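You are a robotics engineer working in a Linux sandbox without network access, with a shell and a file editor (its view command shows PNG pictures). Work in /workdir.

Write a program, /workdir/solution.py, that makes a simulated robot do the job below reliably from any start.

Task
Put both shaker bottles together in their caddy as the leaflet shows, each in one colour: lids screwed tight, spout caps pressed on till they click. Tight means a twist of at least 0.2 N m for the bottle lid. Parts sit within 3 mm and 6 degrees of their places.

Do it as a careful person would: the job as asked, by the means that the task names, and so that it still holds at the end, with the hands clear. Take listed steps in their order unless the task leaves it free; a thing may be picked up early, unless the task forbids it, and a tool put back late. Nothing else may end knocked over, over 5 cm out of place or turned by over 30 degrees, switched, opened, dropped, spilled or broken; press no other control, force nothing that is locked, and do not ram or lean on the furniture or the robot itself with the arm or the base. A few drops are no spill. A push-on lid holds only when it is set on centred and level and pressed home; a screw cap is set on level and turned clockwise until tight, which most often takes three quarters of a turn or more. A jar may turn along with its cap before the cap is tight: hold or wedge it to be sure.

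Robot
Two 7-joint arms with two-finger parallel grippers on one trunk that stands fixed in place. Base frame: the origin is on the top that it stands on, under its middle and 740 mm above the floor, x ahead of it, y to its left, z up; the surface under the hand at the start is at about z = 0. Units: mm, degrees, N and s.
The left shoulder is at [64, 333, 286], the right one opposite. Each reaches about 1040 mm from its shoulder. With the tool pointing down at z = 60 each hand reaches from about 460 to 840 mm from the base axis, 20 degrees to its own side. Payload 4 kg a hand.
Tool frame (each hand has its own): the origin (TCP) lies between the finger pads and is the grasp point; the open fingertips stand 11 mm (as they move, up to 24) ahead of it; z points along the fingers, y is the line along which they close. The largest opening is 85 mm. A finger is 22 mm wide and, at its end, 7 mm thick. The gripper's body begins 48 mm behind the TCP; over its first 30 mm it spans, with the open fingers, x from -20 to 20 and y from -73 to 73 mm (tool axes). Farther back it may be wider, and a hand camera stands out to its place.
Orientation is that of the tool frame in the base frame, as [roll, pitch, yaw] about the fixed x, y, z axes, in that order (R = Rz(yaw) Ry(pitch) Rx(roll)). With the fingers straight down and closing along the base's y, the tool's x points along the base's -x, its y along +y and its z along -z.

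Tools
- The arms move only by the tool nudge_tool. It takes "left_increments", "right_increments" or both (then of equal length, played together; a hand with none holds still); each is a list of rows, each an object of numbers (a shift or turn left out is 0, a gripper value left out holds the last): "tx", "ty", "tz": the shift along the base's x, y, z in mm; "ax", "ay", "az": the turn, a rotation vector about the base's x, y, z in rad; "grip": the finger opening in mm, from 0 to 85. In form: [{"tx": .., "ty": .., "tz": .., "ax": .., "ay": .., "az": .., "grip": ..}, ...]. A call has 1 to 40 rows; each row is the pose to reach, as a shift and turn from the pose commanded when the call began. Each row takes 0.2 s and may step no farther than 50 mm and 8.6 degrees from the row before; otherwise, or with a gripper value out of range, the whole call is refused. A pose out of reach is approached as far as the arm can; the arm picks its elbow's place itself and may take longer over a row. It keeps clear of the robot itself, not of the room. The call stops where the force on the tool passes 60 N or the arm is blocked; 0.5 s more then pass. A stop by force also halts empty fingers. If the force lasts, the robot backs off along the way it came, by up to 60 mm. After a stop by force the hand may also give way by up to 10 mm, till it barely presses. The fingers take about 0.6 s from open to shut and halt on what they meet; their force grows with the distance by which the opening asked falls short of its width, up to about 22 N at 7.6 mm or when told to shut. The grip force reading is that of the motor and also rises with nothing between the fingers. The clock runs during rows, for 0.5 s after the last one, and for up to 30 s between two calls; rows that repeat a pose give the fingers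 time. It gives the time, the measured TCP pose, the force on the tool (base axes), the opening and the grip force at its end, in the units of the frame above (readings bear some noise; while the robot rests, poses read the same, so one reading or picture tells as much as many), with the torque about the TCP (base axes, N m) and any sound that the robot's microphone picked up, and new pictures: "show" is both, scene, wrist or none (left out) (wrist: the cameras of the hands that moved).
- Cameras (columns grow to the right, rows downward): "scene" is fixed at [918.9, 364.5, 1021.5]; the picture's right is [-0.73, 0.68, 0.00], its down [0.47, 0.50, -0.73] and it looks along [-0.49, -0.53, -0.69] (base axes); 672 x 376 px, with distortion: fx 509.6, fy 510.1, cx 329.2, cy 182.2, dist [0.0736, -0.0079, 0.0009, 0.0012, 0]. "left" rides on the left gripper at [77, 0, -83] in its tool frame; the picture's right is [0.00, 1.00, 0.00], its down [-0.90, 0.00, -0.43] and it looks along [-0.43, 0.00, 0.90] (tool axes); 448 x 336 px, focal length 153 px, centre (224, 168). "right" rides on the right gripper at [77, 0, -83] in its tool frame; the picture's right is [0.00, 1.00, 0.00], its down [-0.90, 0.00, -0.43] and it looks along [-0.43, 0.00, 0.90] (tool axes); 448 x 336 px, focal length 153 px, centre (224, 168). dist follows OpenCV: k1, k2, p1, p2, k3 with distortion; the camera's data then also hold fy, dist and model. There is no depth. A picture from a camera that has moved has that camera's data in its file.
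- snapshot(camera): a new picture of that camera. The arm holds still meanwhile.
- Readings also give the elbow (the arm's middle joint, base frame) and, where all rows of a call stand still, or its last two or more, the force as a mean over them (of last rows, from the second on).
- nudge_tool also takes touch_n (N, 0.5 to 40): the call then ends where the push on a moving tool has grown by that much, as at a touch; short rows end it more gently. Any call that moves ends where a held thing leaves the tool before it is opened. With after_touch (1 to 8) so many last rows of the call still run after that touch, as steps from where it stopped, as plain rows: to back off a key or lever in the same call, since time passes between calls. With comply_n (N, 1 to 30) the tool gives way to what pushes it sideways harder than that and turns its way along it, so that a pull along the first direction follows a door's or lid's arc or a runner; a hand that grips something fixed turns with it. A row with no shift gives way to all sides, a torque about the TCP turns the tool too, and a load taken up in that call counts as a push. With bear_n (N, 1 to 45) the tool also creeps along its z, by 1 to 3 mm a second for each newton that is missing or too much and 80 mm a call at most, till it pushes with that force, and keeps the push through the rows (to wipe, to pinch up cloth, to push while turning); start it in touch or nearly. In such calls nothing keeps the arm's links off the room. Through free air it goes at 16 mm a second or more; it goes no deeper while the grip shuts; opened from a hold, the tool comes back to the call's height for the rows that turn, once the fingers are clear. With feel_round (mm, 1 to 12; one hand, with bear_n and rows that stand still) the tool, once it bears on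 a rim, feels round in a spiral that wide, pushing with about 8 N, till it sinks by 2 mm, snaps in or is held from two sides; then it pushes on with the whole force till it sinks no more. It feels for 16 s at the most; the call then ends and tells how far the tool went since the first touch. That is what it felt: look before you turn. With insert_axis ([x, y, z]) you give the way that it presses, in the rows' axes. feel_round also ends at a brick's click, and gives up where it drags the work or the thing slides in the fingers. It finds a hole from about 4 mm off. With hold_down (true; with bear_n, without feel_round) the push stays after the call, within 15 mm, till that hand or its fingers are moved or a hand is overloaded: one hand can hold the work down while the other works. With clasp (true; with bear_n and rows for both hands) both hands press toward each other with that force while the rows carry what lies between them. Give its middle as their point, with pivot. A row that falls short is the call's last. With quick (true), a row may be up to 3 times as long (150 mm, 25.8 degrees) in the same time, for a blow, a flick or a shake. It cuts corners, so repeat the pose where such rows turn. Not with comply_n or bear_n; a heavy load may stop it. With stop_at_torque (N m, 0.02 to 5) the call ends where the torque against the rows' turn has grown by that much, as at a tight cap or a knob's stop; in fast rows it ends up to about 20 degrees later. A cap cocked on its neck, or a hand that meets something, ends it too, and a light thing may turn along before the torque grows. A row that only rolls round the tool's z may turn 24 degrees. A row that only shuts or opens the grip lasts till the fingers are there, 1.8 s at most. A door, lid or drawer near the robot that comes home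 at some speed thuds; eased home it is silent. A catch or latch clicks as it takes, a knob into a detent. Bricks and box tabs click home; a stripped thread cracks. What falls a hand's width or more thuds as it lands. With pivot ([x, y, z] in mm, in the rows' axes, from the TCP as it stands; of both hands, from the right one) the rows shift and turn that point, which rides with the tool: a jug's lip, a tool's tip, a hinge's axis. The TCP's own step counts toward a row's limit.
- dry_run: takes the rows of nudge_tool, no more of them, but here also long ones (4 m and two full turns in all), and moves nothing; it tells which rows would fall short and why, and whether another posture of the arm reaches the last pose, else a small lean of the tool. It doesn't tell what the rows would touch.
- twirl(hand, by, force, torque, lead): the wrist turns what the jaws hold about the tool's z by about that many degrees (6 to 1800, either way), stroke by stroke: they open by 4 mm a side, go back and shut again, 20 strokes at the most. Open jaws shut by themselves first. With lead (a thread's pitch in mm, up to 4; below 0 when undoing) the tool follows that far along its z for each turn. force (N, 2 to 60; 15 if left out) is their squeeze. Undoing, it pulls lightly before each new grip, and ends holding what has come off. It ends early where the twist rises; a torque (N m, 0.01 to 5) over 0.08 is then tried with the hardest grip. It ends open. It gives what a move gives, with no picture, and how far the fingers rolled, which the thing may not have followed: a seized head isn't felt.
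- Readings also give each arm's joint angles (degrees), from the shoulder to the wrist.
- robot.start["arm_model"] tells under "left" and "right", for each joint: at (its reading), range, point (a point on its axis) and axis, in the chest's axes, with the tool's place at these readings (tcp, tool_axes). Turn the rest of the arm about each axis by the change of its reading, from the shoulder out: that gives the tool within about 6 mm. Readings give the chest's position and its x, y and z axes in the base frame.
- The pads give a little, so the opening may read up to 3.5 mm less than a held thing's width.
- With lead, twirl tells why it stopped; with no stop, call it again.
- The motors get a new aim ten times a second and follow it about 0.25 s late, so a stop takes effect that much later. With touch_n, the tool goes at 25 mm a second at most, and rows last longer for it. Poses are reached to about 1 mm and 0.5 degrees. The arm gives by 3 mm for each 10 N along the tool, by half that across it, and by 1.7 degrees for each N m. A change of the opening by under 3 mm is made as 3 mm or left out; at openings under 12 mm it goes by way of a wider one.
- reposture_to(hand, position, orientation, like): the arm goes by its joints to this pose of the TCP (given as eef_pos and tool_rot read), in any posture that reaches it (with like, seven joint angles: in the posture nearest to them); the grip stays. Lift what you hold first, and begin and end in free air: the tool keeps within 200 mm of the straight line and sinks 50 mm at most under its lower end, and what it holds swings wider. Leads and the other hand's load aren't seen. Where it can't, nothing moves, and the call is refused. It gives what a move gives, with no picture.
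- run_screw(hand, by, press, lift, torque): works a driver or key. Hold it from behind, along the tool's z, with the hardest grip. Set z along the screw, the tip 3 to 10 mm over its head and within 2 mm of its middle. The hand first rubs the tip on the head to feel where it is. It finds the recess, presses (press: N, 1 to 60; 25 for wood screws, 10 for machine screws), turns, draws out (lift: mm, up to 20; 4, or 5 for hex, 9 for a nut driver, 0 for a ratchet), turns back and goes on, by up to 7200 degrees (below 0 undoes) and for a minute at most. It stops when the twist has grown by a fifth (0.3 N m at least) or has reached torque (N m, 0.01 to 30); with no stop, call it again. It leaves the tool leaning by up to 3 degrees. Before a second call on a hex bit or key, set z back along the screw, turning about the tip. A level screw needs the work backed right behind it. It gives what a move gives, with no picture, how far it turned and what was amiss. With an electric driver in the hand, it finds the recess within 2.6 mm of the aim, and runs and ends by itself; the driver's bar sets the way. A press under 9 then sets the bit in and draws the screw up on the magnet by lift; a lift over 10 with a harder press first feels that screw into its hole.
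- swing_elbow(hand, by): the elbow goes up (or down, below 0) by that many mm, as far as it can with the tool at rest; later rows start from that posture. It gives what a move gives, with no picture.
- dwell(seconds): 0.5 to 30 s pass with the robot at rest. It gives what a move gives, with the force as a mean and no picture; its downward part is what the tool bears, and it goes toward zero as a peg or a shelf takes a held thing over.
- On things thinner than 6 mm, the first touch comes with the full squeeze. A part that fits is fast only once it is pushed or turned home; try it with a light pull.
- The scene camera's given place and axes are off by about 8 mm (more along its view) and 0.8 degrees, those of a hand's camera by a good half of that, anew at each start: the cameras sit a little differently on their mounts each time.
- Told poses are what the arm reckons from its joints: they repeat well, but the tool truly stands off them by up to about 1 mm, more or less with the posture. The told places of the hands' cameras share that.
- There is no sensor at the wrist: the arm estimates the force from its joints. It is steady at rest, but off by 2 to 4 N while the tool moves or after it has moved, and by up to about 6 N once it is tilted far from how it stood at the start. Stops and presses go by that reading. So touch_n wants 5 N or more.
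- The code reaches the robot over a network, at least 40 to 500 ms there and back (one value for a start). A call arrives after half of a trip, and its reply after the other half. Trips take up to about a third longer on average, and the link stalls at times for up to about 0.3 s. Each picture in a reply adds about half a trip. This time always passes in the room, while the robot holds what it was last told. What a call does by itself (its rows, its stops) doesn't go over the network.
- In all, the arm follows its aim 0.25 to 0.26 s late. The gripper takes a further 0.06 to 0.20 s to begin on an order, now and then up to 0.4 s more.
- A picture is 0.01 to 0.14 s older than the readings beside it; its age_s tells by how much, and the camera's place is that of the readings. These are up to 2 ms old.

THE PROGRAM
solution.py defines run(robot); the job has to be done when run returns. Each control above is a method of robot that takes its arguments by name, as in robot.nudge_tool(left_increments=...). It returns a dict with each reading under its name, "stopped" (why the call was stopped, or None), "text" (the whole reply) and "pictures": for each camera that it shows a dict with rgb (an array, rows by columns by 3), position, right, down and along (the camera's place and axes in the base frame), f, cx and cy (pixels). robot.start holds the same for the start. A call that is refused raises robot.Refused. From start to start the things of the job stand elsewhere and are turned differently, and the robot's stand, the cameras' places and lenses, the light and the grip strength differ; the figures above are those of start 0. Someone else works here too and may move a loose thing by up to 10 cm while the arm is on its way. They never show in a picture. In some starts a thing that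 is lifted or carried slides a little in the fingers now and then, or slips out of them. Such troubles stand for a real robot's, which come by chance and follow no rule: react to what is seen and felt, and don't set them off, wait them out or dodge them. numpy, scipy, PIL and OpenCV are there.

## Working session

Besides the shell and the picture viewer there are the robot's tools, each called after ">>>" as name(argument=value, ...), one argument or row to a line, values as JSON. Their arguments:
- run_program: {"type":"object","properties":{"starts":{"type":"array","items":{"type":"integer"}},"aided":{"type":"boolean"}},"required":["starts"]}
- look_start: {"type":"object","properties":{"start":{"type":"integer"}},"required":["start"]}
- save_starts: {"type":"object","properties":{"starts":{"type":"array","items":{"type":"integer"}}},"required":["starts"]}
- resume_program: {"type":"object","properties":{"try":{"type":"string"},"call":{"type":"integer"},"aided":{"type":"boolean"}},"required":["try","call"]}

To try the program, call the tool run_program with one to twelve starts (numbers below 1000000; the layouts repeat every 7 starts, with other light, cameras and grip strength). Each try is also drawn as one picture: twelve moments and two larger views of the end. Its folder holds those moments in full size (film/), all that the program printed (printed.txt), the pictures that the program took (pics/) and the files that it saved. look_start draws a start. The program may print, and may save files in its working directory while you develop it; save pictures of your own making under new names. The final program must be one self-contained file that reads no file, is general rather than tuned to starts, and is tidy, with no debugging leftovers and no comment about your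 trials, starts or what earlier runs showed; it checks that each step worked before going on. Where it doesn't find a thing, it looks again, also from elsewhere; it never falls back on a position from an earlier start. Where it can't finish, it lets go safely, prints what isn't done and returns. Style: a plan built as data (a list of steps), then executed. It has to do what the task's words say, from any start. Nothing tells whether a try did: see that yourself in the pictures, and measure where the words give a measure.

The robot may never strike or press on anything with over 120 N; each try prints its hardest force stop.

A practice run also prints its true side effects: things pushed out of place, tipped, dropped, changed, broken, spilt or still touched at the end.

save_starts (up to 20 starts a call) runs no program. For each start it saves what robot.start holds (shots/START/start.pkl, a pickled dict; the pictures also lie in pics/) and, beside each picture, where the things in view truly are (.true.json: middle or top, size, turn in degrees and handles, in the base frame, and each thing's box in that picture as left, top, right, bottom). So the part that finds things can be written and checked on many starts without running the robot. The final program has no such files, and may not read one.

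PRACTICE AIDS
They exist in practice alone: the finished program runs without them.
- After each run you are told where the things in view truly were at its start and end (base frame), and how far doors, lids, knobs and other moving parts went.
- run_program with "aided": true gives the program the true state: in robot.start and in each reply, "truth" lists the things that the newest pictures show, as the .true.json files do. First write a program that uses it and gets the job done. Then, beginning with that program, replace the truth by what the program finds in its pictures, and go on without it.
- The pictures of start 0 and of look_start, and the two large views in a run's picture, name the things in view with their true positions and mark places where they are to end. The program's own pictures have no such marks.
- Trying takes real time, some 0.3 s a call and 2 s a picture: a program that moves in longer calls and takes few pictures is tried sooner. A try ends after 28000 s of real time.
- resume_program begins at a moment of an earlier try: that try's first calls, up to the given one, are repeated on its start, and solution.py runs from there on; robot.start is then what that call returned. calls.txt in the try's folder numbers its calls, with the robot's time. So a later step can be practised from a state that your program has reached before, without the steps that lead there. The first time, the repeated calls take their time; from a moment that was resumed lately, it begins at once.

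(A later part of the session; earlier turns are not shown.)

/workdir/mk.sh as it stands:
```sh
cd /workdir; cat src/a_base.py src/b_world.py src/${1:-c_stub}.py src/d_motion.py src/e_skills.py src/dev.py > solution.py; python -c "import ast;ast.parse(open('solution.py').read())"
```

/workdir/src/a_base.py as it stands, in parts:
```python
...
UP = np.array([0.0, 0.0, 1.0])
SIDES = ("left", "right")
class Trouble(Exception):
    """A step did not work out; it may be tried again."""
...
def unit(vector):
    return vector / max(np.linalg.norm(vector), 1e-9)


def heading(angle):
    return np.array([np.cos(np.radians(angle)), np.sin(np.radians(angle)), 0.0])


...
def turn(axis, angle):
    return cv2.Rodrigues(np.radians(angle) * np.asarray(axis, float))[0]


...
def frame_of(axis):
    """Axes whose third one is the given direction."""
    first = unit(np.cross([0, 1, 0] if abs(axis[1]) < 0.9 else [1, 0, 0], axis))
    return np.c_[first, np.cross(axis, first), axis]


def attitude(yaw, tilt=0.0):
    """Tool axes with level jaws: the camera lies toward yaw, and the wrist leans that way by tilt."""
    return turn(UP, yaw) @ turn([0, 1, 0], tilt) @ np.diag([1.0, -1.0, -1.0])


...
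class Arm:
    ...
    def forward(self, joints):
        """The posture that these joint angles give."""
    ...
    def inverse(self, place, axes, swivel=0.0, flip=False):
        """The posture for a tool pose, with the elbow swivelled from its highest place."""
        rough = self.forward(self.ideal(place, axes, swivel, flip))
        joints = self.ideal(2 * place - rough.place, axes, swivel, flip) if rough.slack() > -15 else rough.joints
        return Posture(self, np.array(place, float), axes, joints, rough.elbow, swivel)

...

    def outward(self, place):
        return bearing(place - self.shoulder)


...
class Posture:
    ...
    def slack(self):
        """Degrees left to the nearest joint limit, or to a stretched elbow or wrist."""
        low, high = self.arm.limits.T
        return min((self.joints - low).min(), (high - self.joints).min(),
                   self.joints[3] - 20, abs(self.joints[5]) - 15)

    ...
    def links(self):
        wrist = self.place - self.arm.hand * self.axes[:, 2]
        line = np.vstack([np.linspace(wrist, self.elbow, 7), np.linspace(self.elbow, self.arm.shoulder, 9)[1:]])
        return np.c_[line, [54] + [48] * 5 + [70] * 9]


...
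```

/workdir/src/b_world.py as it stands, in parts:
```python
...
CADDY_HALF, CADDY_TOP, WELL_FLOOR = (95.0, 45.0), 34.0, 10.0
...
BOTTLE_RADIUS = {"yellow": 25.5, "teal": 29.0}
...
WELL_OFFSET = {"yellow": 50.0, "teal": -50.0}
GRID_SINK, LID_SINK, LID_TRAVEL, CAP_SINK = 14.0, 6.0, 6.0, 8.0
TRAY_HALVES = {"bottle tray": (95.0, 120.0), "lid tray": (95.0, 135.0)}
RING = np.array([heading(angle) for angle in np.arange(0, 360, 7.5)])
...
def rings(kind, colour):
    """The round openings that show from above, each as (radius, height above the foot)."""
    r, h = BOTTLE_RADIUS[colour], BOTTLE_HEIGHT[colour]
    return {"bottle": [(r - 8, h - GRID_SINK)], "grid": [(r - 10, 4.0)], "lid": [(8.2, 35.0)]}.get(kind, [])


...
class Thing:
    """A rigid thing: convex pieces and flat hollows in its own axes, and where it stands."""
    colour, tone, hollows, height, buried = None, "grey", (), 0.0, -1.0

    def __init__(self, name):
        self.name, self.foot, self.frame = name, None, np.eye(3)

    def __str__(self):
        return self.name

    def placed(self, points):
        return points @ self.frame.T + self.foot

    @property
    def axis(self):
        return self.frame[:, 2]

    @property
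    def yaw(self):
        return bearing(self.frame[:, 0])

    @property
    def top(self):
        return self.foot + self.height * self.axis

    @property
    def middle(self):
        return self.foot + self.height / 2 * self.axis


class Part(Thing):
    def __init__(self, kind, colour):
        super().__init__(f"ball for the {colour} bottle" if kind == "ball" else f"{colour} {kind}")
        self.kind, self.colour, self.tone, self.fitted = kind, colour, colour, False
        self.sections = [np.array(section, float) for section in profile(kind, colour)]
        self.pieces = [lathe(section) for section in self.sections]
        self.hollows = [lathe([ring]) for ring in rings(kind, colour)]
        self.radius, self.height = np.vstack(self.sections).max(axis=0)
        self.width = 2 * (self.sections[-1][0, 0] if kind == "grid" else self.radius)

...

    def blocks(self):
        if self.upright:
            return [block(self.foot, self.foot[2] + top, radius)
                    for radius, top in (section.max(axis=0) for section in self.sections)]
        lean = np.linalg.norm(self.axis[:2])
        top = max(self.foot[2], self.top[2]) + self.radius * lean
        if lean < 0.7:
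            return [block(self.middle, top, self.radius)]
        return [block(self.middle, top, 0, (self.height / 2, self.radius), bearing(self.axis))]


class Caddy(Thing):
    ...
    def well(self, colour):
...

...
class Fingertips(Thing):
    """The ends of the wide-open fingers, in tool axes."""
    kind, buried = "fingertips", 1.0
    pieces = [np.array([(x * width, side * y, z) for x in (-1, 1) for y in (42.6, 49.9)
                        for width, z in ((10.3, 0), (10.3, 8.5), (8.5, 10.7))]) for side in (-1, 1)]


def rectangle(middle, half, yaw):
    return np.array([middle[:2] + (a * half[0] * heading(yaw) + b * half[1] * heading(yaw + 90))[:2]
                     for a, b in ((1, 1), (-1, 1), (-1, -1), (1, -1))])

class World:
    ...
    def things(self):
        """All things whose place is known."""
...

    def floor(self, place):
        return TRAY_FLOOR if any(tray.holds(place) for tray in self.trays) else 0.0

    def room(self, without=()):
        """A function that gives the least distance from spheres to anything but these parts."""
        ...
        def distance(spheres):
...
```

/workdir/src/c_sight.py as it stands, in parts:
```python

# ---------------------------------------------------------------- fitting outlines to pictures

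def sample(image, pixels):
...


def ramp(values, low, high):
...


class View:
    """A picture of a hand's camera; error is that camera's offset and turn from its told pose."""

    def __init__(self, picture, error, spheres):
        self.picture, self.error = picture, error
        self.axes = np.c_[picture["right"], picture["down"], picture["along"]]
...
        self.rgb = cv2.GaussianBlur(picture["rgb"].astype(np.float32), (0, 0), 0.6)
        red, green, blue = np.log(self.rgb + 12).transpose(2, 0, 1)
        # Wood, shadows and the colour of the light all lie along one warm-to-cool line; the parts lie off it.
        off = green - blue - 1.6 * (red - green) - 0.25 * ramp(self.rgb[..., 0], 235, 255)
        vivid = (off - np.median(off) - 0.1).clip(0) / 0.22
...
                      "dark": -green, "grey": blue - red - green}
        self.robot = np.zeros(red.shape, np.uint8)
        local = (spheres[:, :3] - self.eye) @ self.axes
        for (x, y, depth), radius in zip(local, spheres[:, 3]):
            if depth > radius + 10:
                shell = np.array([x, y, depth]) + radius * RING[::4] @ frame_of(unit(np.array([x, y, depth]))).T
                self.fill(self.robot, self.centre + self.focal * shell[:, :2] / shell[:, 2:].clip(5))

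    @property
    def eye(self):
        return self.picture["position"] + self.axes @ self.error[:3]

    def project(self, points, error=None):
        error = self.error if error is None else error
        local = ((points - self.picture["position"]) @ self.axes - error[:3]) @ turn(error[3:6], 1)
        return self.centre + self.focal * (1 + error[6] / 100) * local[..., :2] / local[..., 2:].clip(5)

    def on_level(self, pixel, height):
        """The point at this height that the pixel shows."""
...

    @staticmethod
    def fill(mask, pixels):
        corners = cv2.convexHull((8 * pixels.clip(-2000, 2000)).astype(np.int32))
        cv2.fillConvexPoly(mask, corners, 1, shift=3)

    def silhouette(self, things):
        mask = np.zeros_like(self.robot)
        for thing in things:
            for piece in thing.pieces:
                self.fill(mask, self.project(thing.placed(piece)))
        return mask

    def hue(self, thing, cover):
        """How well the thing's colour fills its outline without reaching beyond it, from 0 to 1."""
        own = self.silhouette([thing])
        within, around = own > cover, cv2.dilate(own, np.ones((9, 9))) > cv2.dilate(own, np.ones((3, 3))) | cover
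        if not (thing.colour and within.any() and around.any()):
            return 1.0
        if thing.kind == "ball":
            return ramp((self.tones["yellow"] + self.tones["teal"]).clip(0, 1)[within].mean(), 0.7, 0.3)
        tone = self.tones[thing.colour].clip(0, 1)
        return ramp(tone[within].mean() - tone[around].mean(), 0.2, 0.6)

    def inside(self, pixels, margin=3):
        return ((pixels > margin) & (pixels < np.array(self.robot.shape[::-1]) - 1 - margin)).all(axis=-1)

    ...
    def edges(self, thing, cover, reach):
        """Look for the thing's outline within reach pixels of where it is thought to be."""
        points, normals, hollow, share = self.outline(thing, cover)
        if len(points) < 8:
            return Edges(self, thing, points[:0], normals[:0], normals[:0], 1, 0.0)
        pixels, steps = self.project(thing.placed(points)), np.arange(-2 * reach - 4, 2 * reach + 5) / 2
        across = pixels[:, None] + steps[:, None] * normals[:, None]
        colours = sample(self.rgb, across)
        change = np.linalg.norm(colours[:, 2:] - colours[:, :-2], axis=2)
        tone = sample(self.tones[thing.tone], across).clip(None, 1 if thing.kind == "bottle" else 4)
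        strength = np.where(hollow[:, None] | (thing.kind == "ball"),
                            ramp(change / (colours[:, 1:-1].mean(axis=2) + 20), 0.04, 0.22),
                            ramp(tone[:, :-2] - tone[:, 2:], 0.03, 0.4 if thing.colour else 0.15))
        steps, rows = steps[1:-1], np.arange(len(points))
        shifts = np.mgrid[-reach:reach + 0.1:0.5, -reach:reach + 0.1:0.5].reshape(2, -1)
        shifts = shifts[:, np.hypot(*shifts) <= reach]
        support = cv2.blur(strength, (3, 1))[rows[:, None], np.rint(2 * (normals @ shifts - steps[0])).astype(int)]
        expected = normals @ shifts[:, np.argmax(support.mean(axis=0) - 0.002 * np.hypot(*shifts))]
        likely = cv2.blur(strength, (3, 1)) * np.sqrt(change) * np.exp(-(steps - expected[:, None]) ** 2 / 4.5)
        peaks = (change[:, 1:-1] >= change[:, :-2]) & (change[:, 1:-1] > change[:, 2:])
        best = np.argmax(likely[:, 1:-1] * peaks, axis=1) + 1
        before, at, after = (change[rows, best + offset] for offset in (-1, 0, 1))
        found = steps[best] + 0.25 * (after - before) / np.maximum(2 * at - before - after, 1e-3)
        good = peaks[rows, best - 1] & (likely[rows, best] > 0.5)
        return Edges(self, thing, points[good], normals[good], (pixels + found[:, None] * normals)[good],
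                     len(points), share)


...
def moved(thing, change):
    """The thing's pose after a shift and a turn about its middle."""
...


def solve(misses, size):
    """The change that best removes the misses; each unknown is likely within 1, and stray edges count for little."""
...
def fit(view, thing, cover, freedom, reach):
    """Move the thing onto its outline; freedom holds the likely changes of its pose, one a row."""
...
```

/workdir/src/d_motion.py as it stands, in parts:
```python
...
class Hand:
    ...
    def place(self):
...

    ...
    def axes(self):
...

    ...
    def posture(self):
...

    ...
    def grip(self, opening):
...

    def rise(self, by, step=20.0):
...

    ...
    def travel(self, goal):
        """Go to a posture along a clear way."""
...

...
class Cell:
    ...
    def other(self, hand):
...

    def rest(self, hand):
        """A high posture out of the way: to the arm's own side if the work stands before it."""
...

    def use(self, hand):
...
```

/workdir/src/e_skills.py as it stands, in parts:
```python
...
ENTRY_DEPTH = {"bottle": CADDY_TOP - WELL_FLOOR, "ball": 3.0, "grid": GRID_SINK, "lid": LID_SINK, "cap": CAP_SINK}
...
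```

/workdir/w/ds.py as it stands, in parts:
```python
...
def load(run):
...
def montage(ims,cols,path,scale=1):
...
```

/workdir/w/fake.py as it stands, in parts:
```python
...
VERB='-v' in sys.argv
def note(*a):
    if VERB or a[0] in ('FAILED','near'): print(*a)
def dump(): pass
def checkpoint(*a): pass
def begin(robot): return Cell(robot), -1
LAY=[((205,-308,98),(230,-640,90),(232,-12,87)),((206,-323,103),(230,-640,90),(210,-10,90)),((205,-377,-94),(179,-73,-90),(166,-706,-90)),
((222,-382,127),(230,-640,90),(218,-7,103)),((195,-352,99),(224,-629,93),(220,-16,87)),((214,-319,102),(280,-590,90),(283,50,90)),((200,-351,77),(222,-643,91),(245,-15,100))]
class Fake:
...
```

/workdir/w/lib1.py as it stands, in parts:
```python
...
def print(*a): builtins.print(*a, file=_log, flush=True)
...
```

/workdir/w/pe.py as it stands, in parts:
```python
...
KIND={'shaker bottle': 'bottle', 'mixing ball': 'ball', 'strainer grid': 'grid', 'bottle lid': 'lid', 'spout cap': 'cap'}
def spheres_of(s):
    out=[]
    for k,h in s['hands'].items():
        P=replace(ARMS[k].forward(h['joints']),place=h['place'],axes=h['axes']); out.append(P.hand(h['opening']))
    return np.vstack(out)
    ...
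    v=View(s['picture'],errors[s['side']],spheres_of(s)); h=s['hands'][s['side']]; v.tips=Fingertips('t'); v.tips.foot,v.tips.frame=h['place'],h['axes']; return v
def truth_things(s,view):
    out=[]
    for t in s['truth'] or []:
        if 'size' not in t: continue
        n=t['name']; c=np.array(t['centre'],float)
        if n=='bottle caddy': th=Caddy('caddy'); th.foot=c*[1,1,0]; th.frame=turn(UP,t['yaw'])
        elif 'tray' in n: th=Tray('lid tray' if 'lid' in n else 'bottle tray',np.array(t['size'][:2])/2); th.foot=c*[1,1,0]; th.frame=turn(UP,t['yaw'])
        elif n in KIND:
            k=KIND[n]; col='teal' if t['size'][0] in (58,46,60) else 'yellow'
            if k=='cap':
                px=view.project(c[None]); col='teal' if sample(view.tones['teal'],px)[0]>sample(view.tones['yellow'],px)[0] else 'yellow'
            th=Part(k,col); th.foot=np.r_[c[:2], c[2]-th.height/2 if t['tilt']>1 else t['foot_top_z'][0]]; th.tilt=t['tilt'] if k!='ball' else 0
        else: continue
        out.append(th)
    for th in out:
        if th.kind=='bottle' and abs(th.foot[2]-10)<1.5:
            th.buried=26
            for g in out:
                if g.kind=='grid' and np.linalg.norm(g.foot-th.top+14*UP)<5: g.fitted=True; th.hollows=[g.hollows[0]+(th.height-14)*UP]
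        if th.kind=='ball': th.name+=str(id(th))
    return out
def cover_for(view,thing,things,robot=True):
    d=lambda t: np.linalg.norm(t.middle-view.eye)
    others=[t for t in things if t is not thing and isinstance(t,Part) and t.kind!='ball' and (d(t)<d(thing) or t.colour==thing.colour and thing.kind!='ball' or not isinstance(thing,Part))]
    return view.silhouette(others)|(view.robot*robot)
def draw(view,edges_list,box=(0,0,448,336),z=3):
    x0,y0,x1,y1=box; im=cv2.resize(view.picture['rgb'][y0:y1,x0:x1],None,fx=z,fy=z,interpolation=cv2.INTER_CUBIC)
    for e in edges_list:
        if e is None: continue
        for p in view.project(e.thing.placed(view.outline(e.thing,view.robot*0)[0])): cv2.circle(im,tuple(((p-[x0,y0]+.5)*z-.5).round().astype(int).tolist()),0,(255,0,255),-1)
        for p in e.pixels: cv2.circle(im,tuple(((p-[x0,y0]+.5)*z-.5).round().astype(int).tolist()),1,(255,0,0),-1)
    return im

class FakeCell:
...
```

```bash
cd /workdir; cp -r src w/src_ctx4a; python - <<'E'
p='src/c_sight.py'; s=open(p).read()
a=s.index('class View:'); b=s.index('    @property\n    def eye')
s=s[:a]+'''class View:
    """A picture of a hand's camera; error is that camera's offset, turn and zoom from what is told of it."""

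    def __init__(self, picture, error, posture, spheres):
        self.picture, self.error, self.posture = picture, error, posture
        self.axes = np.c_[picture["right"], picture["down"], picture["along"]]
        self.centre, self.focal = np.array([picture["cx"], picture["cy"]]) - 0.5, picture["f"]
        self.rgb = cv2.GaussianBlur(picture["rgb"].astype(np.float32), (0, 0), 0.6)
        red, green, blue = np.log(self.rgb + 12).transpose(2, 0, 1)
        # Wood, shadows and the colour of the light all lie along one warm-to-cool line; the parts lie off it.
        off = green - blue - 1.6 * (red - green) - 0.25 * ramp(self.rgb[..., 0], 235, 255)
        vivid = (off - np.median(off) - 0.1).clip(0) / 0.22
        self.tones = {"yellow": vivid * ramp(red - green, -0.02, 0.06), "teal": vivid * ramp(red - blue, 0.5, 0.35),
                      "dark": -green, "grey": blue - red - green}
        self.robot_depth = np.full(red.shape, 1e4, np.float32)
        for *centre, radius in sorted(spheres, key=lambda sphere: -self.distance(sphere[:3])):
            if (centre - self.eye) @ self.axes[:, 2] > radius + 10:
                rim = centre + radius * RING[::4] @ frame_of(unit(centre - self.eye)).T
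                self.fill(self.robot_depth, self.project(rim), self.distance(centre) - radius)

'''+s[b:]
s=s.replace('''    def project(self''','''    def distance(self, points):
        return np.linalg.norm(points - self.eye, axis=-1)

    def robot(self, distance):
        """The pixels in which the robot is nearer than this."""
        return np.uint8(self.robot_depth < distance)

    def project(self''')
s=s.replace('''    def fill(mask, pixels):''','''    def fill(mask, pixels, value=1):''').replace('cv2.fillConvexPoly(mask, corners, 1, shift=3)','cv2.fillConvexPoly(mask, corners, value, shift=3)')
s=s.replace('mask = np.zeros_like(self.robot)','mask = self.robot(0)').replace('np.array(self.robot.shape[::-1])','np.array(self.robot_depth.shape[::-1])')
s=s.replace('''hollow[:, None] | (thing.kind == "ball"),''','''hollow[:, None] | thing.plain,''')
s=s.replace('''        if not (thing.colour and within.any() and around.any()):''','''        if not (thing.colour and within.any() and around.any()) or thing.plain and thing.fitted:''')
open(p,'w').write(s)

p='src/b_world.py'; s=open(p).read()
s=s.replace('''    colour, tone, hollows, height, buried = None, "grey", (), 0.0, -1.0
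''','''    colour, tone, hollows, height, buried, fitted, plain = None, "grey", (), 0.0, -1.0, False, False
''')
s=s.replace('''    def blocks(self):
        if self.upright:''','''    @property
    def plain(self):
        """Whether its colour does not set it off from what lies behind it."""
        return self.kind == "ball" or self.fitted and self.kind in ("grid", "cap")

    def rests(self):
        """The ways it can lie on a level floor, as (tilt, height of its middle)."""
        half = np.vstack(self.sections) - [0, self.height / 2]
        hull = ConvexHull(np.vstack([half, half * [-1, 1]]))
        return [(np.degrees(np.arctan2(abs(out), -up)), -offset) for ends, (out, up, offset) in zip(hull.simplices, hull.equations)
                if out > -0.01 and np.linalg.norm(np.subtract(*hull.points[ends])) > 12]

    def blocks(self):
        if self.upright:''')
s=s.replace('self.kind, self.colour, self.tone, self.fitted = kind, colour, colour, False','self.kind, self.colour, self.tone = kind, colour, colour')
s=s.replace('''    def floor(self, place):''','''    def stack(self, colour):
        """The bottle of this colour with what has been fitted to it."""
        return [part for part in self.parts.values() if part.colour == colour and part.fitted]

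    def support(self, part):
        """The thing that the part goes into or onto."""
        return self.caddy if part.kind == "bottle" else self.parts["lid" if part.kind == "cap" else "bottle", part.colour]

    def seat(self, part):
        """Where the part's foot belongs when the hand lets it go."""
        if part.kind == "bottle":
            return self.caddy.well(part.colour)
        return self.support(part).top - ENTRY_DEPTH[part.kind] * UP

    def set_in(self, part):
        """Note that the part has been let go at its seat."""
        part.foot, part.frame, part.fitted = self.seat(part), np.eye(3), True
        if part.kind == "bottle":
            part.buried = ENTRY_DEPTH["bottle"] + 2
        elif part.kind == "ball":
            part.foot[2] = WELL_FLOOR + BOTTLE_FLOOR
        elif part.kind == "grid":
            self.support(part).hollows = [ring + (part.foot[2] - WELL_FLOOR) * UP for ring in part.hollows]

    def floor(self, place):''')
s=s.replace('''GRID_SINK, LID_SINK, LID_TRAVEL, CAP_SINK = 14.0, 6.0, 6.0, 8.0
''','''ENTRY_DEPTH = {"bottle": CADDY_TOP - WELL_FLOOR, "ball": 3.0, "grid": 14.0, "lid": 6.0, "cap": 8.0}
BOTTLE_FLOOR, LID_TRAVEL = 5.0, 6.0
''').replace('h - GRID_SINK','h - ENTRY_DEPTH["grid"]')
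open(p,'w').write(s)
E
cat > src/c_eyes.py <<'E'


# ---------------------------------------------------------------- finding things

MAP = np.moveaxis(np.mgrid[-350:750:3.0, -1100:1100:3.0, 0:1][..., 0], 0, -1)
CAMERA_ERROR = np.array([2, 2, 3, 0.15, 0.15, 0.15, 0.1])
SEEN = 0.33


def peaks(scores, spacing, count):
    """The indices of the highest local peaks."""
    found = np.argwhere((scores >= cv2.dilate(scores, np.ones((spacing, spacing)))) & (scores > 0))
    return found[np.argsort(-scores[tuple(found.T)])[:count]]


def posed(thing, middle, frame):
    """A copy of the thing, posed with its middle here."""
    guess = copy(thing)
    guess.frame, guess.foot = frame, middle - thing.height / 2 * frame[:, 2]
    return guess


def holder_guesses(view, thing):
    """Where the rims of a tray or of the caddy match the edges on a map of the table."""
    level = MAP + thing.height * UP
    pixels = view.project(level)
    seen = view.inside(pixels) & (sample(view.robot_depth, pixels) > view.distance(level))
    slopes = np.gradient(cv2.GaussianBlur(sample(view.tones["dark"], pixels), (0, 0), 1.5))
    slopes = [slope * seen / (np.hypot(*slopes) + 0.03) for slope in slopes]
    yaws, scores = range(0, 180, 5), []
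    for yaw in yaws:
        shape = np.zeros((121, 121), np.float32)
        for index, piece in enumerate([*thing.pieces, *thing.hollows]):
            view.fill(shape, (piece @ turn(UP, yaw).T)[:, 1::-1] / 3 + 60, 3 if index else 1)
        rims = np.gradient(cv2.GaussianBlur(shape, (0, 0), 1))
        scores.append(sum(cv2.filter2D(slope, -1, rim) for slope, rim in zip(slopes, rims)))
    for spot in map(tuple, peaks(np.max(scores, axis=0), 15, 3)):
        yaw = yaws[np.argmax([score[spot] for score in scores])]
        for flip in (0, 180) if thing.hollows else (0,):
            yield posed(thing, MAP[spot] + thing.height / 2 * UP, turn(UP, yaw + flip))


def ball_guesses(view, ball, world, cover):
    """Where small bright spots without colour show."""
    white = view.rgb.min(axis=2)
    glints = np.max([cv2.GaussianBlur(white, (0, 0), size) - cv2.GaussianBlur(white, (0, 0), 3 * size)
                     for size in (1.5, 3)], axis=0)
    for pixel in peaks(glints * (cover == 0), 9, 25)[:, ::-1]:
        middle = view.on_level(pixel, world.floor(view.on_level(pixel, ball.radius)) + ball.radius)
        if view.distance(middle) < 600:
            yield posed(ball, middle, np.eye(3))


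def part_guesses(view, part, world, cover):
    """Poses in which the part fills a patch of its colour; one that was dropped may lie any way up."""
    def filling(patch, centre, tilt, height, yaw):
        level, aim = world.floor(view.on_level(centre, height)) + height, centre
        for _ in range(3):
            guess = posed(part, view.on_level(aim, level), turn(UP, yaw) @ turn([0, 1, 0], tilt))
            shown = np.uint8(view.silhouette([guess]) > cover)
            aim = aim + (centre - centroid(shown) if shown.any() else 0)
        return (shown & patch).sum() / (shown | patch).sum(), guess

    patches = cv2.morphologyEx(np.uint8(view.tones[part.colour] > 0.5), cv2.MORPH_CLOSE, np.ones((3, 3))) > cover
    for contour in cv2.findContours(np.uint8(patches), cv2.RETR_EXTERNAL, cv2.CHAIN_APPROX_SIMPLE)[0]:
        patch = np.uint8(cv2.drawContours(0 * cover, [contour], 0, 1, -1) > cover)
        for tilt, height in part.rests() if patch.sum() > 35 else ():
            if tilt == 0 or part.disturbed:
                fills = [filling(patch, centroid(patch), tilt, height, yaw) for yaw in range(0, 360, 15 if tilt % 180 else 360)]
                yield from (guess for share, guess in sorted(fills, key=lambda item: -item[0])[:4] if share > 0.55)


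def centroid(mask):
    moments = cv2.moments(mask, True)
    return np.array([moments["m10"], moments["m01"]]) / moments["m00"]


def freedom(thing, shift):
    """How a thing that rests on something may have moved, by about so many millimetres."""
    rows = np.diag([shift, shift, 0, 0, 0, shift / 2])
    if not thing.colour:
        return rows[[0, 1, 5]]
    if abs(thing.axis[2]) > 0.999 and not thing.disturbed or thing.kind == "ball":
        return rows[:2]
    return np.vstack([rows[:2], np.r_[UP, 0, 0, 0], np.c_[np.zeros((3, 3)), np.diag([1.5, 1.5, 8])]])


class Eyes:
    """Finds the things with the hands' cameras and keeps the world up to date."""

    def __init__(self, cell):
        self.cell, self.world = cell, cell.world
        self.errors = {side: np.zeros(7) for side in SIDES}

    def view(self, hand):
        picture = self.cell.robot.snapshot(camera=hand.side)["pictures"][hand.side]
        spheres = [np.vstack([item.posture.hand(item.opening), item.posture.links()[1:], item.arm.column()]) for item in self.cell.hands]
        return View(picture, self.errors[hand.side], hand.posture, np.vstack(spheres))

    def cover(self, view, thing):
        """The pixels in which the thing's outline can't be made out."""
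        def hides(part):
            if part.kind == "ball" or part.plain and part.kind == "grid" or part.name == thing.name:
                return False
            if thing.plain and thing.fitted and part.colour == thing.colour:
                return False
            return not thing.colour or part.colour == thing.colour or view.distance(part.middle) < view.distance(thing.middle)
        parts = [part for part in self.world.things() if part.colour and hides(part)]
        return view.robot(view.distance(thing.middle)) | view.silhouette(parts)

    def match(self, view, thing, shift, rows=None):
        """Fit the thing to the picture; returns how well it shows there, and how much of it can."""
        cover, reach = self.cover(view, thing), np.clip(1.5 * shift * view.focal / view.distance(thing.middle), 2, 16)
        edges = fit(view, thing, cover, freedom(thing, shift) if rows is None else rows, int(reach))
        return edges.quality * view.hue(thing, cover), edges.share

    def guesses(self, view, thing, sought):
        if not thing.colour:
            return holder_guesses(view, thing)
        known = [part for part in self.world.things() if part.colour and part not in sought]
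        cover = view.robot(view.eye[2]) | view.silhouette(known)
        return (ball_guesses if thing.kind == "ball" else part_guesses)(view, thing, self.world, cover)

    def likelihood(self, thing, guess):
        """Parts start out on the trays, and things stay near to where they were."""
        if thing.foot is not None:
            return 1 - 0.5 * ramp(np.linalg.norm((guess.foot - thing.foot)[:2]), 120, 400)
        return 1.0 if not thing.colour or self.world.floor(guess.middle) else 0.5

    def find(self, things, views):
        """Place those of the things that the pictures agree on; returns the others."""
        rated, missing = [], list(things)
        for thing, view in product(things, views):
            for guess in self.guesses(view, thing, things):
                quality, share = self.match(view, guess, 8)
                if quality > SEEN and share > 0.5:
                    others = [self.match(other, copy(guess), 8) for other in views if other is not view]
                    qualities, shares = np.array([(quality, share), *others]).T
                    score = qualities @ shares ** 2 / (shares @ shares + 0.2)
                    rated.append((score * self.likelihood(thing, guess), thing, guess))
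        self.rated = rated = sorted(rated, key=lambda item: -item[0])
        for score, thing, guess in rated:
            rivals = [other for other in self.world.things() if other not in missing and bool(other.colour) == bool(thing.colour)]
            spacing = min([np.linalg.norm(other.middle - guess.middle) for other in rivals], default=np.inf)
            if thing in missing and score > SEEN and spacing > (25 if thing.colour else 110):
                note("found", thing, round(score, 2), guess.foot, guess.axis)
                thing.foot, thing.frame = guess.foot, guess.frame
                missing.remove(thing)
        return missing

    def calibrate(self, side, views):
        """Find the camera's true place on the hand from its fingertips and from near views of the same things."""
        def poses(x):
            changes = x[7:].reshape(-1, 3) @ np.diag([10, 10, 0, 0, 0, 1])[[0, 1, 5]]
            return [moved(thing, change) for (thing, _), change in zip(groups, changes)]

        def misses(x):
            seen = [edges.misses(pose, x[:7] * CAMERA_ERROR) * (0.3 if thing.kind == "bottle" else 1)
                    for pose, (thing, found) in zip(poses(x), groups) for edges in found]
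            return np.concatenate(seen + 3 * [edges.misses(None, x[:7] * CAMERA_ERROR) for edges in tips])

        for reach in (10, 2, 1):
            tips = [fit(view, Fingertips(view.posture), view.robot(0), reach * np.eye(6)[:3], reach + 1) for view in views]
            tips = [replace(edges, thing=Fingertips(edges.view.posture)) for edges in tips if edges.quality > 0.6]
            groups = []
            for thing in self.world.things():
                near = [view for view in views if view.distance(thing.middle) < 400 and not thing.plain]
                found = [fit(view, copy(thing), self.cover(view, thing), freedom(thing, reach), reach) for view in near]
                if found := [edges for edges in found if edges.quality > 0.5 and edges.share > 0.5]:
                    groups.append((thing, found))
            if not (tips or groups):
                raise Trouble(f"the {side} camera shows nothing to go by")
            change = solve(misses, 7 + 3 * len(groups))
            self.errors[side][:] = change[:7] * CAMERA_ERROR
            for (thing, _), pose in zip(groups, poses(change)):
                thing.foot, thing.frame = pose
        note("calibrated", side, self.errors[side].round(2).tolist(), len(tips), len(groups), np.median(abs(misses(change))).round(2))

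    def views_of(self, hand, spot, height, rolls):
        """Pictures from above the spot, as far as the hand gets there."""
        for roll in rolls:
            yaw = hand.arm.outward(spot) + roll
            goal = hand.arm.inverse(np.r_[spot[:2], height] - 25 * heading(yaw), attitude(yaw))
            if goal.slack() > 3 and hand.room(85, self.cell.rest(self.cell.other(hand)))(goal) > 15:
                self.cell.use(hand).travel(goal)
                yield self.view(hand)

    def views_round(self, hand):
        """Pictures from high up, before and beside the arm."""
        for yaw in (-65, 0, 65):
            self.cell.use(hand).travel(hand.arm.inverse(np.r_[hand.arm.shoulder[:2], 330] + 350 * heading(yaw), attitude(yaw)))
            yield self.view(hand)

    def survey(self):
        """Find all things, and calibrate both cameras on them."""
        world, views = self.world, []
        parts = list(world.parts.values())
        groups = [world.trays, [world.caddy], [part for part in parts if not part.plain], [part for part in parts if part.plain]]
        for hand in self.cell.hands:
            hand.rise(max(340 - hand.place[2], 1))
            hand.grip(85)
        for hand in self.cell.hands[::-1]:
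            if any(groups):
                views += self.views_round(hand)
                groups = [self.find(group, views) for group in groups]
        for hand in self.cell.hands:
            spots = [thing.middle for thing in world.things() if not thing.colour]
            near = [view for spot in spots for view in self.views_of(hand, spot, 170, (-60, 60, 0))]
            self.calibrate(hand.side, near or [self.view(hand)])
            groups = [self.find(group, near) for group in groups]
        if any(groups):
            raise Trouble("not found: " + ", ".join(str(thing) for group in groups for thing in group))

    def search(self, thing):
        """Look for a thing that is not where it was, first from nearby and then from all round."""
        hands = sorted(self.cell.hands, key=lambda hand: np.linalg.norm(hand.place - thing.middle))
        tours = [self.views_of(hand, thing.middle, 240, (-45, 45)) for hand in hands] + list(map(self.views_round, hands))
        for hand in hands:
            hand.grip(85)
        for views in map(list, tours):
            for view in views:
                self.review(view, [thing])
            if not self.find([thing], views):
                return True
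        return False

    def review(self, view, apart_from):
        """Find anew the loose things that the picture should show well and does not."""
        moved_away = []
        for thing in self.world.things():
            loaded = thing is self.world.caddy and any(map(self.world.stack, BOTTLE_RADIUS))
            if not (thing in apart_from or thing.fitted or loaded) and view.distance(thing.middle) < 330:
                guess = copy(thing)
                quality, share = self.match(view, guess, 5)
                if share > 0.8 and quality < (0.2 if thing.plain else SEEN):
                    note("doubt", thing, round(quality, 2), round(share, 2))
                    moved_away.append(thing)
                elif share > 0.8 and np.linalg.norm(guess.foot - thing.foot) > 4:
                    thing.foot, thing.frame = guess.foot, guess.frame
        self.find(moved_away, [view])

    def look(self, hand, thing):
        """Take a picture, and measure the thing and what the hand holds; tells whether the thing shows."""
        view = self.view(hand)
        held = [self.measure_load(hand, view)] if hand.load else []
        guess = copy(thing)
        quality, share = self.match(view, guess, 4)
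        note("look", thing, round(quality, 2), round(share, 2), guess.foot - thing.foot)
        self.review(view, [thing, *held])
        if quality < (0.25 if thing.plain else SEEN):
            return not thing.fitted and not self.find([thing], [view])
        if not thing.fitted:
            thing.foot, thing.frame = guess.foot, guess.frame
        elif not thing.plain:
            shift = guess.foot - thing.foot
            for part in self.world.stack(thing.colour):
                part.foot = part.foot + shift
        return True

    def measure_load(self, hand, view):
        """See how the held part lies in the fingers; it may have slid down or swung."""
        part, foot, axis = hand.load
        part.foot, part.frame = hand.place + hand.axes @ foot, frame_of(hand.axes @ axis)
        across, jaws = unit(np.cross(hand.axes[:, 1], UP)), hand.axes[:, 1]
        fits = []
        for slide, swing in ((0.4, 0.3), (5, 3)):
            rows = np.array([np.r_[across, 0, 0, 0], np.r_[0.7 * jaws, 0, 0, 0], np.r_[slide * UP, 0, 0, 0], np.r_[0, 0, 0, swing * jaws]])
            for drop in (0, 8) if slide > 1 else (0,):
                guess = posed(part, part.middle - drop * UP, part.frame)
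                fits.append((self.match(view, guess, slide + 2, rows)[0], guess))
        note("load", part, [(round(q, 2), (hand.axes.T @ (g.foot - part.foot)).round(1).tolist(), round(np.degrees(np.cross(part.axis, g.axis) @ jaws), 1)) for q, g in fits])
        quality, guess = max([(fits[0][0] + 0.05, fits[0][1]), *fits[1:]], key=lambda item: item[0])
        if quality > SEEN:
            part.foot, part.frame = guess.foot, guess.frame
            hand.load = part, hand.axes.T @ (part.foot - hand.place), hand.axes.T @ part.axis
        return part

    def height(self, hand, part):
        """The height of the part's foot as this hand's camera sees it from the side, or None."""
        guess = copy(part)
        quality, share = self.match(self.view(hand), guess, 4, np.diag([1.5, 1.5, 4, 0, 0, 0])[:3])
        note("height", round(quality, 2), round(share, 2), guess.foot.round(2).tolist())
        return guess.foot[2] if quality > SEEN else None
E
python - <<'E'
p='/workdir/src/b_world.py'; s=open(p).read()
s=s.replace('''    colour, tone, hollows, height, buried, fitted, plain = None, "grey", (), 0.0, -1.0, False, False
''','''    colour, tone, hollows, height, buried = None, "grey", (), 0.0, -1.0
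    fitted = disturbed = plain = False
''')
s=s.replace('''(8.5, 10.7))]) for side in (-1, 1)]
''','''(8.5, 10.7))]) for side in (-1, 1)]

    def __init__(self, posture):
        super().__init__(self.kind)
        self.foot, self.frame = posture.place, posture.axes
''')
s=s.replace('part.foot, part.frame, part.fitted = self.seat(part), np.eye(3), True','part.foot, part.frame, part.fitted, part.disturbed = self.seat(part), np.eye(3), True, False')
open(p,'w').write(s)
p='/workdir/src/a_base.py'; s=open(p).read()
s=s.replace('''    def outward(self''','''    def column(self):
        return np.array([[*self.shoulder[:2], height, 50] for height in range(25, 300, 50)])

    def outward(self''')
open(p,'w').write(s)
p='/workdir/w/pe.py'; s=open(p).read()
s=s.replace("CENTRE","#")
a=s.index('def spheres_of'); b=s.index('def truth_things')
s=s[:a]+'''def note(*a):
    if '-v' in sys.argv: print(*a)
def posture_of(s,k): h=s['hands'][k]; return replace(ARMS[k].forward(h['joints']),place=h['place'],axes=h['axes'])
def view_of(s,errors):
    sp=np.vstack([np.vstack([posture_of(s,k).hand(h['opening']),posture_of(s,k).links()[1:],ARMS[k].column()]) for k,h in s['hands'].items()])
    return View(s['picture'],errors[s['side']],posture_of(s,s['side']),sp)
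'''+s[b:]
s=s.replace('view.robot*0','view.robot(0)').replace('(view.robot*robot)','view.robot(400*robot)')
open(p,'w').write(s)
E
cd w; cat > q12.py <<'E'
from pe import *
CAL=pickle.load(open('cal.pkl','rb')); ims=[]
class H: pass
for run in CAL:
    S=load(run); e=Eyes(FakeCell()); e.errors=CAL[run][0]
    for i,s in enumerate(S):
        if s['side']=='scene' or not s['hands'][s['side']]['load']: continue
        v=view_of(s,e.errors); T=truth_things(s,v); h=H(); d=s['hands'][s['side']]; h.place,h.axes=d['place'],d['axes']; k,c,f,a=d['load']
        th=min([t for t in T if t.kind==k],key=lambda t:np.linalg.norm(t.middle-h.place)); T.remove(th); e.world.things=lambda:T
        part=Part(k,c); h.load=part,f,a; print(run[-2:],i,'truth',(h.axes.T@(th.foot-h.place)-f).round(1),end=' '); e.measure_load(h,v)
        ed=v.edges(part,e.cover(v,part),1); ims.append(draw(v,[ed],(164,140,284,260) if k!='bottle' else (144,110,304,270),2))
ims=[cv2.resize(i,(240,240)) for i in ims]; montage(ims[:30],6,'a.png')
E
python q12.py -v | sed 's/np.float[0-9]*//g; s/ball for the//'
```

```text
21 17 truth [ 0.4  0.  -0.1] load yellow bottle [((0.64), [-0.0, 0.0, 0.1], (0.0)), ((0.66), [-0.2, 0.3, 1.3], (0.4)), ((0.45), [-0.7, 0.3, 2.9], (-0.8))]
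21 21 truth [-0.4 -0.5  0.5] load teal bottle [((0.42), [-0.4, 0.4, 0.4], (-0.1)), ((0.46), [-0.8, 0.3, 0.9], (-1.1)), ((0.33), [-1.7, -0.5, 7.1], (-1.7))]
21 25 truth [0.  0.1 0.1] load  yellow bottle [((0.47), [-0.1, -0.0, 0.1], (0.0)), ((0.5), [-0.4, 0.0, 0.6], (0.2)), ((0.36), [2.1, -0.1, 8.0], (-0.0))]
21 29 truth [ 0.1 -0.4 -0. ] load  teal bottle [((0.68), [-1.0, -0.2, 0.3], (-0.0)), ((0.71), [-1.3, -0.2, 0.7], (0.0)), ((0.68), [-1.7, -0.3, 0.6], (-0.2))]
21 33 truth [0.4 0.6 0.3] load yellow grid [((0.56), [0.4, 0.4, 0.1], (-0.0)), ((0.64), [-0.9, 0.2, 4.7], (-1.7)), ((0.65), [-1.1, 0.3, 5.2], (-1.6))]
21 37 truth [ 0.3 -0.2  0.3] load teal grid [((0.63), [-1.1, -0.1, 0.2], (0.0)), ((0.62), [-1.2, -0.1, 0.5], (0.1)), ((0.63), [-1.5, -0.1, 0.7], (-0.4))]
21 41 truth [ 0.3 -0.3  0.6] load yellow lid [((0.71), [1.0, 0.4, 0.6], (-0.1)), ((0.79), [-0.0, 0.3, 1.7], (-2.0)), ((0.74), [0.1, 0.3, 1.3], (-2.0))]
21 66 truth [-0.6 -0.1 -0.4] load teal lid [((0.67), [-1.0, -0.4, 0.5], (-0.1)), ((0.67), [-1.8, -0.2, 1.5], (-2.4)), ((0.75), [-2.4, -0.3, 2.4], (-6.1))]
21 87 truth [ 0.9  0.3 -0.1] load yellow cap [((0.87), [0.9, 0.1, 0.3], (0.0)), ((0.91), [0.1, 0.1, 1.6], (-0.0)), ((0.88), [-0.2, 0.1, 1.7], (-0.3))]
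21 93 truth [-0.3 -0.  -0.4] load teal cap [((0.84), [-1.4, -0.0, 0.3], (0.0)), ((0.83), [-1.3, -0.0, 0.4], (1.1)), ((0.81), [-1.7, -0.0, 0.4], (0.3))]
22 18 truth [ 0.1  0.4 -0.5] load yellow bottle [((0.72), [-0.0, 0.2, 0.5], (-0.1)), ((0.73), [-0.5, 0.3, 0.9], (-1.1)), ((0.67), [-0.5, 0.3, 0.5], (-1.0))]
22 22 truth [ 0.4  0.3 -0.4] load teal bottle [((0.61), [-0.2, 0.7, -0.3], (0.0)), ((0.6), [-0.0, 0.6, -0.5], (0.1)), ((0.39), [-1.7, 0.7, 9.2], (-3.0))]
22 26 truth [0.5 0.2 0.1] load  yellow bottle [((0.89), [0.2, 0.1, 0.0], (-0.0)), ((0.9), [0.0, 0.2, 0.3], (-0.1)), ((0.87), [-0.1, 0.2, 0.1], (-0.0))]
22 30 truth [-0.2  0.2 -3.5] load  teal bottle [((0.66), [-2.0, 0.3, -0.2], (0.0)), ((0.49), [1.8, 0.7, 8.8], (-0.2)), ((0.57), [1.7, 0.8, 9.8], (-0.2))]
22 34 truth [-0.6  0.1  3.4] load yellow grid [((0.57), [-0.3, 0.3, 0.0], (0.0)), ((0.58), [-0.5, 0.2, 0.9], (-0.4)), ((0.66), [-1.7, 0.1, 4.5], (-3.7))]
22 38 truth [0.5 0.8 1.8] load teal grid [((0.65), [0.6, 0.2, 0.1], (0.0)), ((0.7), [0.2, 0.3, 1.8], (0.9)), ((0.7), [0.1, 0.4, 1.9], (0.3))]
22 42 truth [0.  0.7 0.6] load yellow lid [((0.83), [-0.2, 0.1, 0.4], (-0.2)), ((0.9), [-0.7, 0.2, 0.5], (-2.1)), ((0.72), [-1.7, -0.1, 1.3], (-6.2))]
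22 65 truth [ 0.3  0.5 -0.7] load teal lid [((0.71), [-0.4, 0.2, 0.1], (-0.1)), ((0.79), [-1.2, 0.2, 1.2], (-4.3)), ((0.78), [-1.4, 0.3, 0.8], (-4.2))]
22 87 truth [-0.1  0.6 -0.2] load yellow cap [((0.85), [0.2, -0.0, 0.0], (-0.0)), ((0.86), [-0.1, -0.0, 0.3], (-0.8)), ((0.79), [-0.3, -0.0, 0.1], (-1.1))]
22 93 truth [0.2 0.1 0.2] load teal cap [((0.93), [-0.4, 0.2, 0.1], (0.0)), ((0.94), [-0.3, 0.3, 0.1], (0.9)), ((0.83), [-0.6, 0.2, -0.0], (0.6))]
23 17 truth [ 0.3 -0.4  0.3] load yellow bottle [((0.68), [1.1, 0.6, 0.1], (-0.0)), ((0.68), [1.0, 0.6, 0.2], (-0.4)), ((0.58), [-2.2, 0.0, 1.3], (-2.1))]
23 21 truth [0.7 1.  0.1] load teal bottle [((0.69), [-0.0, -0.0, 0.0], (-0.0)), ((0.68), [-0.4, -0.0, -0.1], (-0.3)), ((0.46), [-0.2, -0.0, -0.7], (-0.2))]
23 25 truth [ 0.  -1.3  0.6] load  yellow bottle [((0.95), [-0.0, 0.2, 0.2], (0.0)), ((0.95), [-0.4, 0.2, 0.8], (-0.0)), ((0.94), [-0.6, 0.2, 0.6], (-0.2))]
23 29 truth [ 0.9 -0.  -0.6] load  teal bottle [((0.93), [-0.2, -0.1, 0.0], (-0.0)), ((0.93), [-0.5, -0.1, 0.3], (-0.1)), ((0.66), [-1.6, -0.2, 15.5], (-0.0))]
23 35 truth [-0.1 -0.3  0. ] load yellow grid [((0.78), [0.4, 0.3, 0.1], (-0.0)), ((0.87), [-0.5, 0.3, 1.9], (-2.2)), ((0.85), [-0.7, 0.3, 2.4], (-1.4))]
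23 39 truth [-0.1 -0.1  0.8] load teal grid [((0.7), [-0.5, 0.5, 0.3], (0.0)), ((0.78), [-1.4, 0.5, 1.8], (-3.1)), ((0.77), [-1.5, 0.5, 2.1], (-3.3))]
23 43 truth [ 0.3 -0.1  0.9] load yellow lid [((0.89), [0.8, 0.4, 0.5], (-0.0)), ((0.76), [-0.0, 0.3, 1.4], (-2.3)), ((0.77), [-0.7, 0.2, 2.4], (-4.5))]
23 53 truth [-0.2 -0.3  0.8] load teal lid [((0.72), [-0.1, 0.3, 0.8], (0.1)), ((0.85), [-1.1, 0.3, 2.6], (-1.9)), ((0.85), [-1.3, 0.3, 2.6], (-2.2))]
23 76 truth [ 0.3 -0.5  0.5] load yellow cap [((0.93), [1.3, 0.3, 0.2], (0.0)), ((0.92), [0.4, 0.3, 1.2], (-1.4)), ((0.94), [0.4, 0.3, 1.1], (-1.4))]
23 82 truth [ 0.6 -1.2  0.5] load teal cap [((0.9), [0.2, 0.3, 0.4], (0.1)), ((0.97), [-0.2, 0.3, 1.2], (1.4)), ((0.94), [-0.6, 0.3, 1.3], (0.9))]
25 20 truth [0.5 0.8 0.8] load yellow bottle [((0.72), [-0.1, -0.1, 0.8], (-0.0)), ((0.72), [-0.4, -0.1, 1.0], (-0.6)), ((0.5), [-1.4, 0.0, 6.4], (-2.2))]
25 24 truth [-0.8 -0.1 -0.1] load teal bottle [((0.55), [-1.8, -0.2, 0.1], (-0.1)), ((0.58), [-1.2, 0.1, -0.1], (-0.1)), ((0.42), [-2.8, -0.5, 11.7], (-2.6))]
25 28 truth [-0.3 -0.2  0.4] load  yellow bottle [((0.87), [-0.6, -0.3, 0.1], (0.0)), ((0.89), [-0.5, -0.3, 0.0], (0.0)), ((0.8), [-0.7, -0.3, -0.3], (-0.1))]
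25 32 truth [ 0.3 -0.3 -0.1] load  teal bottle [((0.82), [-0.5, 0.0, 0.1], (-0.0)), ((0.83), [-0.6, 0.0, 0.1], (-0.4)), ((0.78), [-0.7, 0.0, -0.3], (-0.5))]
25 36 truth [ 0.  -0.4 -0.4] load yellow grid [((0.32), [-0.8, 0.3, -0.1], (-0.0)), ((0.32), [-0.4, 0.3, -1.6], (-0.3)), ((0.32), [-1.0, 0.3, -0.1], (-0.6))]
25 40 truth [ 0.  -0.7 -0.4] load teal grid [((0.68), [-1.2, -0.2, -0.0], (-0.0)), ((0.67), [-0.9, -0.2, -0.8], (-0.2)), ((0.64), [-1.1, -0.2, -1.0], (-0.4))]
25 44 truth [-1.1  0.4  0.1] load yellow lid [((0.68), [-0.9, 0.4, 0.3], (-0.1)), ((0.79), [-2.2, 0.3, 1.7], (-5.8)), ((0.75), [-2.3, 0.2, 1.4], (-5.9))]
25 48 truth [-0.1  0.1 -0.3] load teal lid [((0.75), [-0.6, 0.0, 0.1], (-0.2)), ((0.81), [-1.3, -0.0, 1.0], (-4.0)), ((0.76), [-1.8, -0.2, 0.9], (-4.2))]
```

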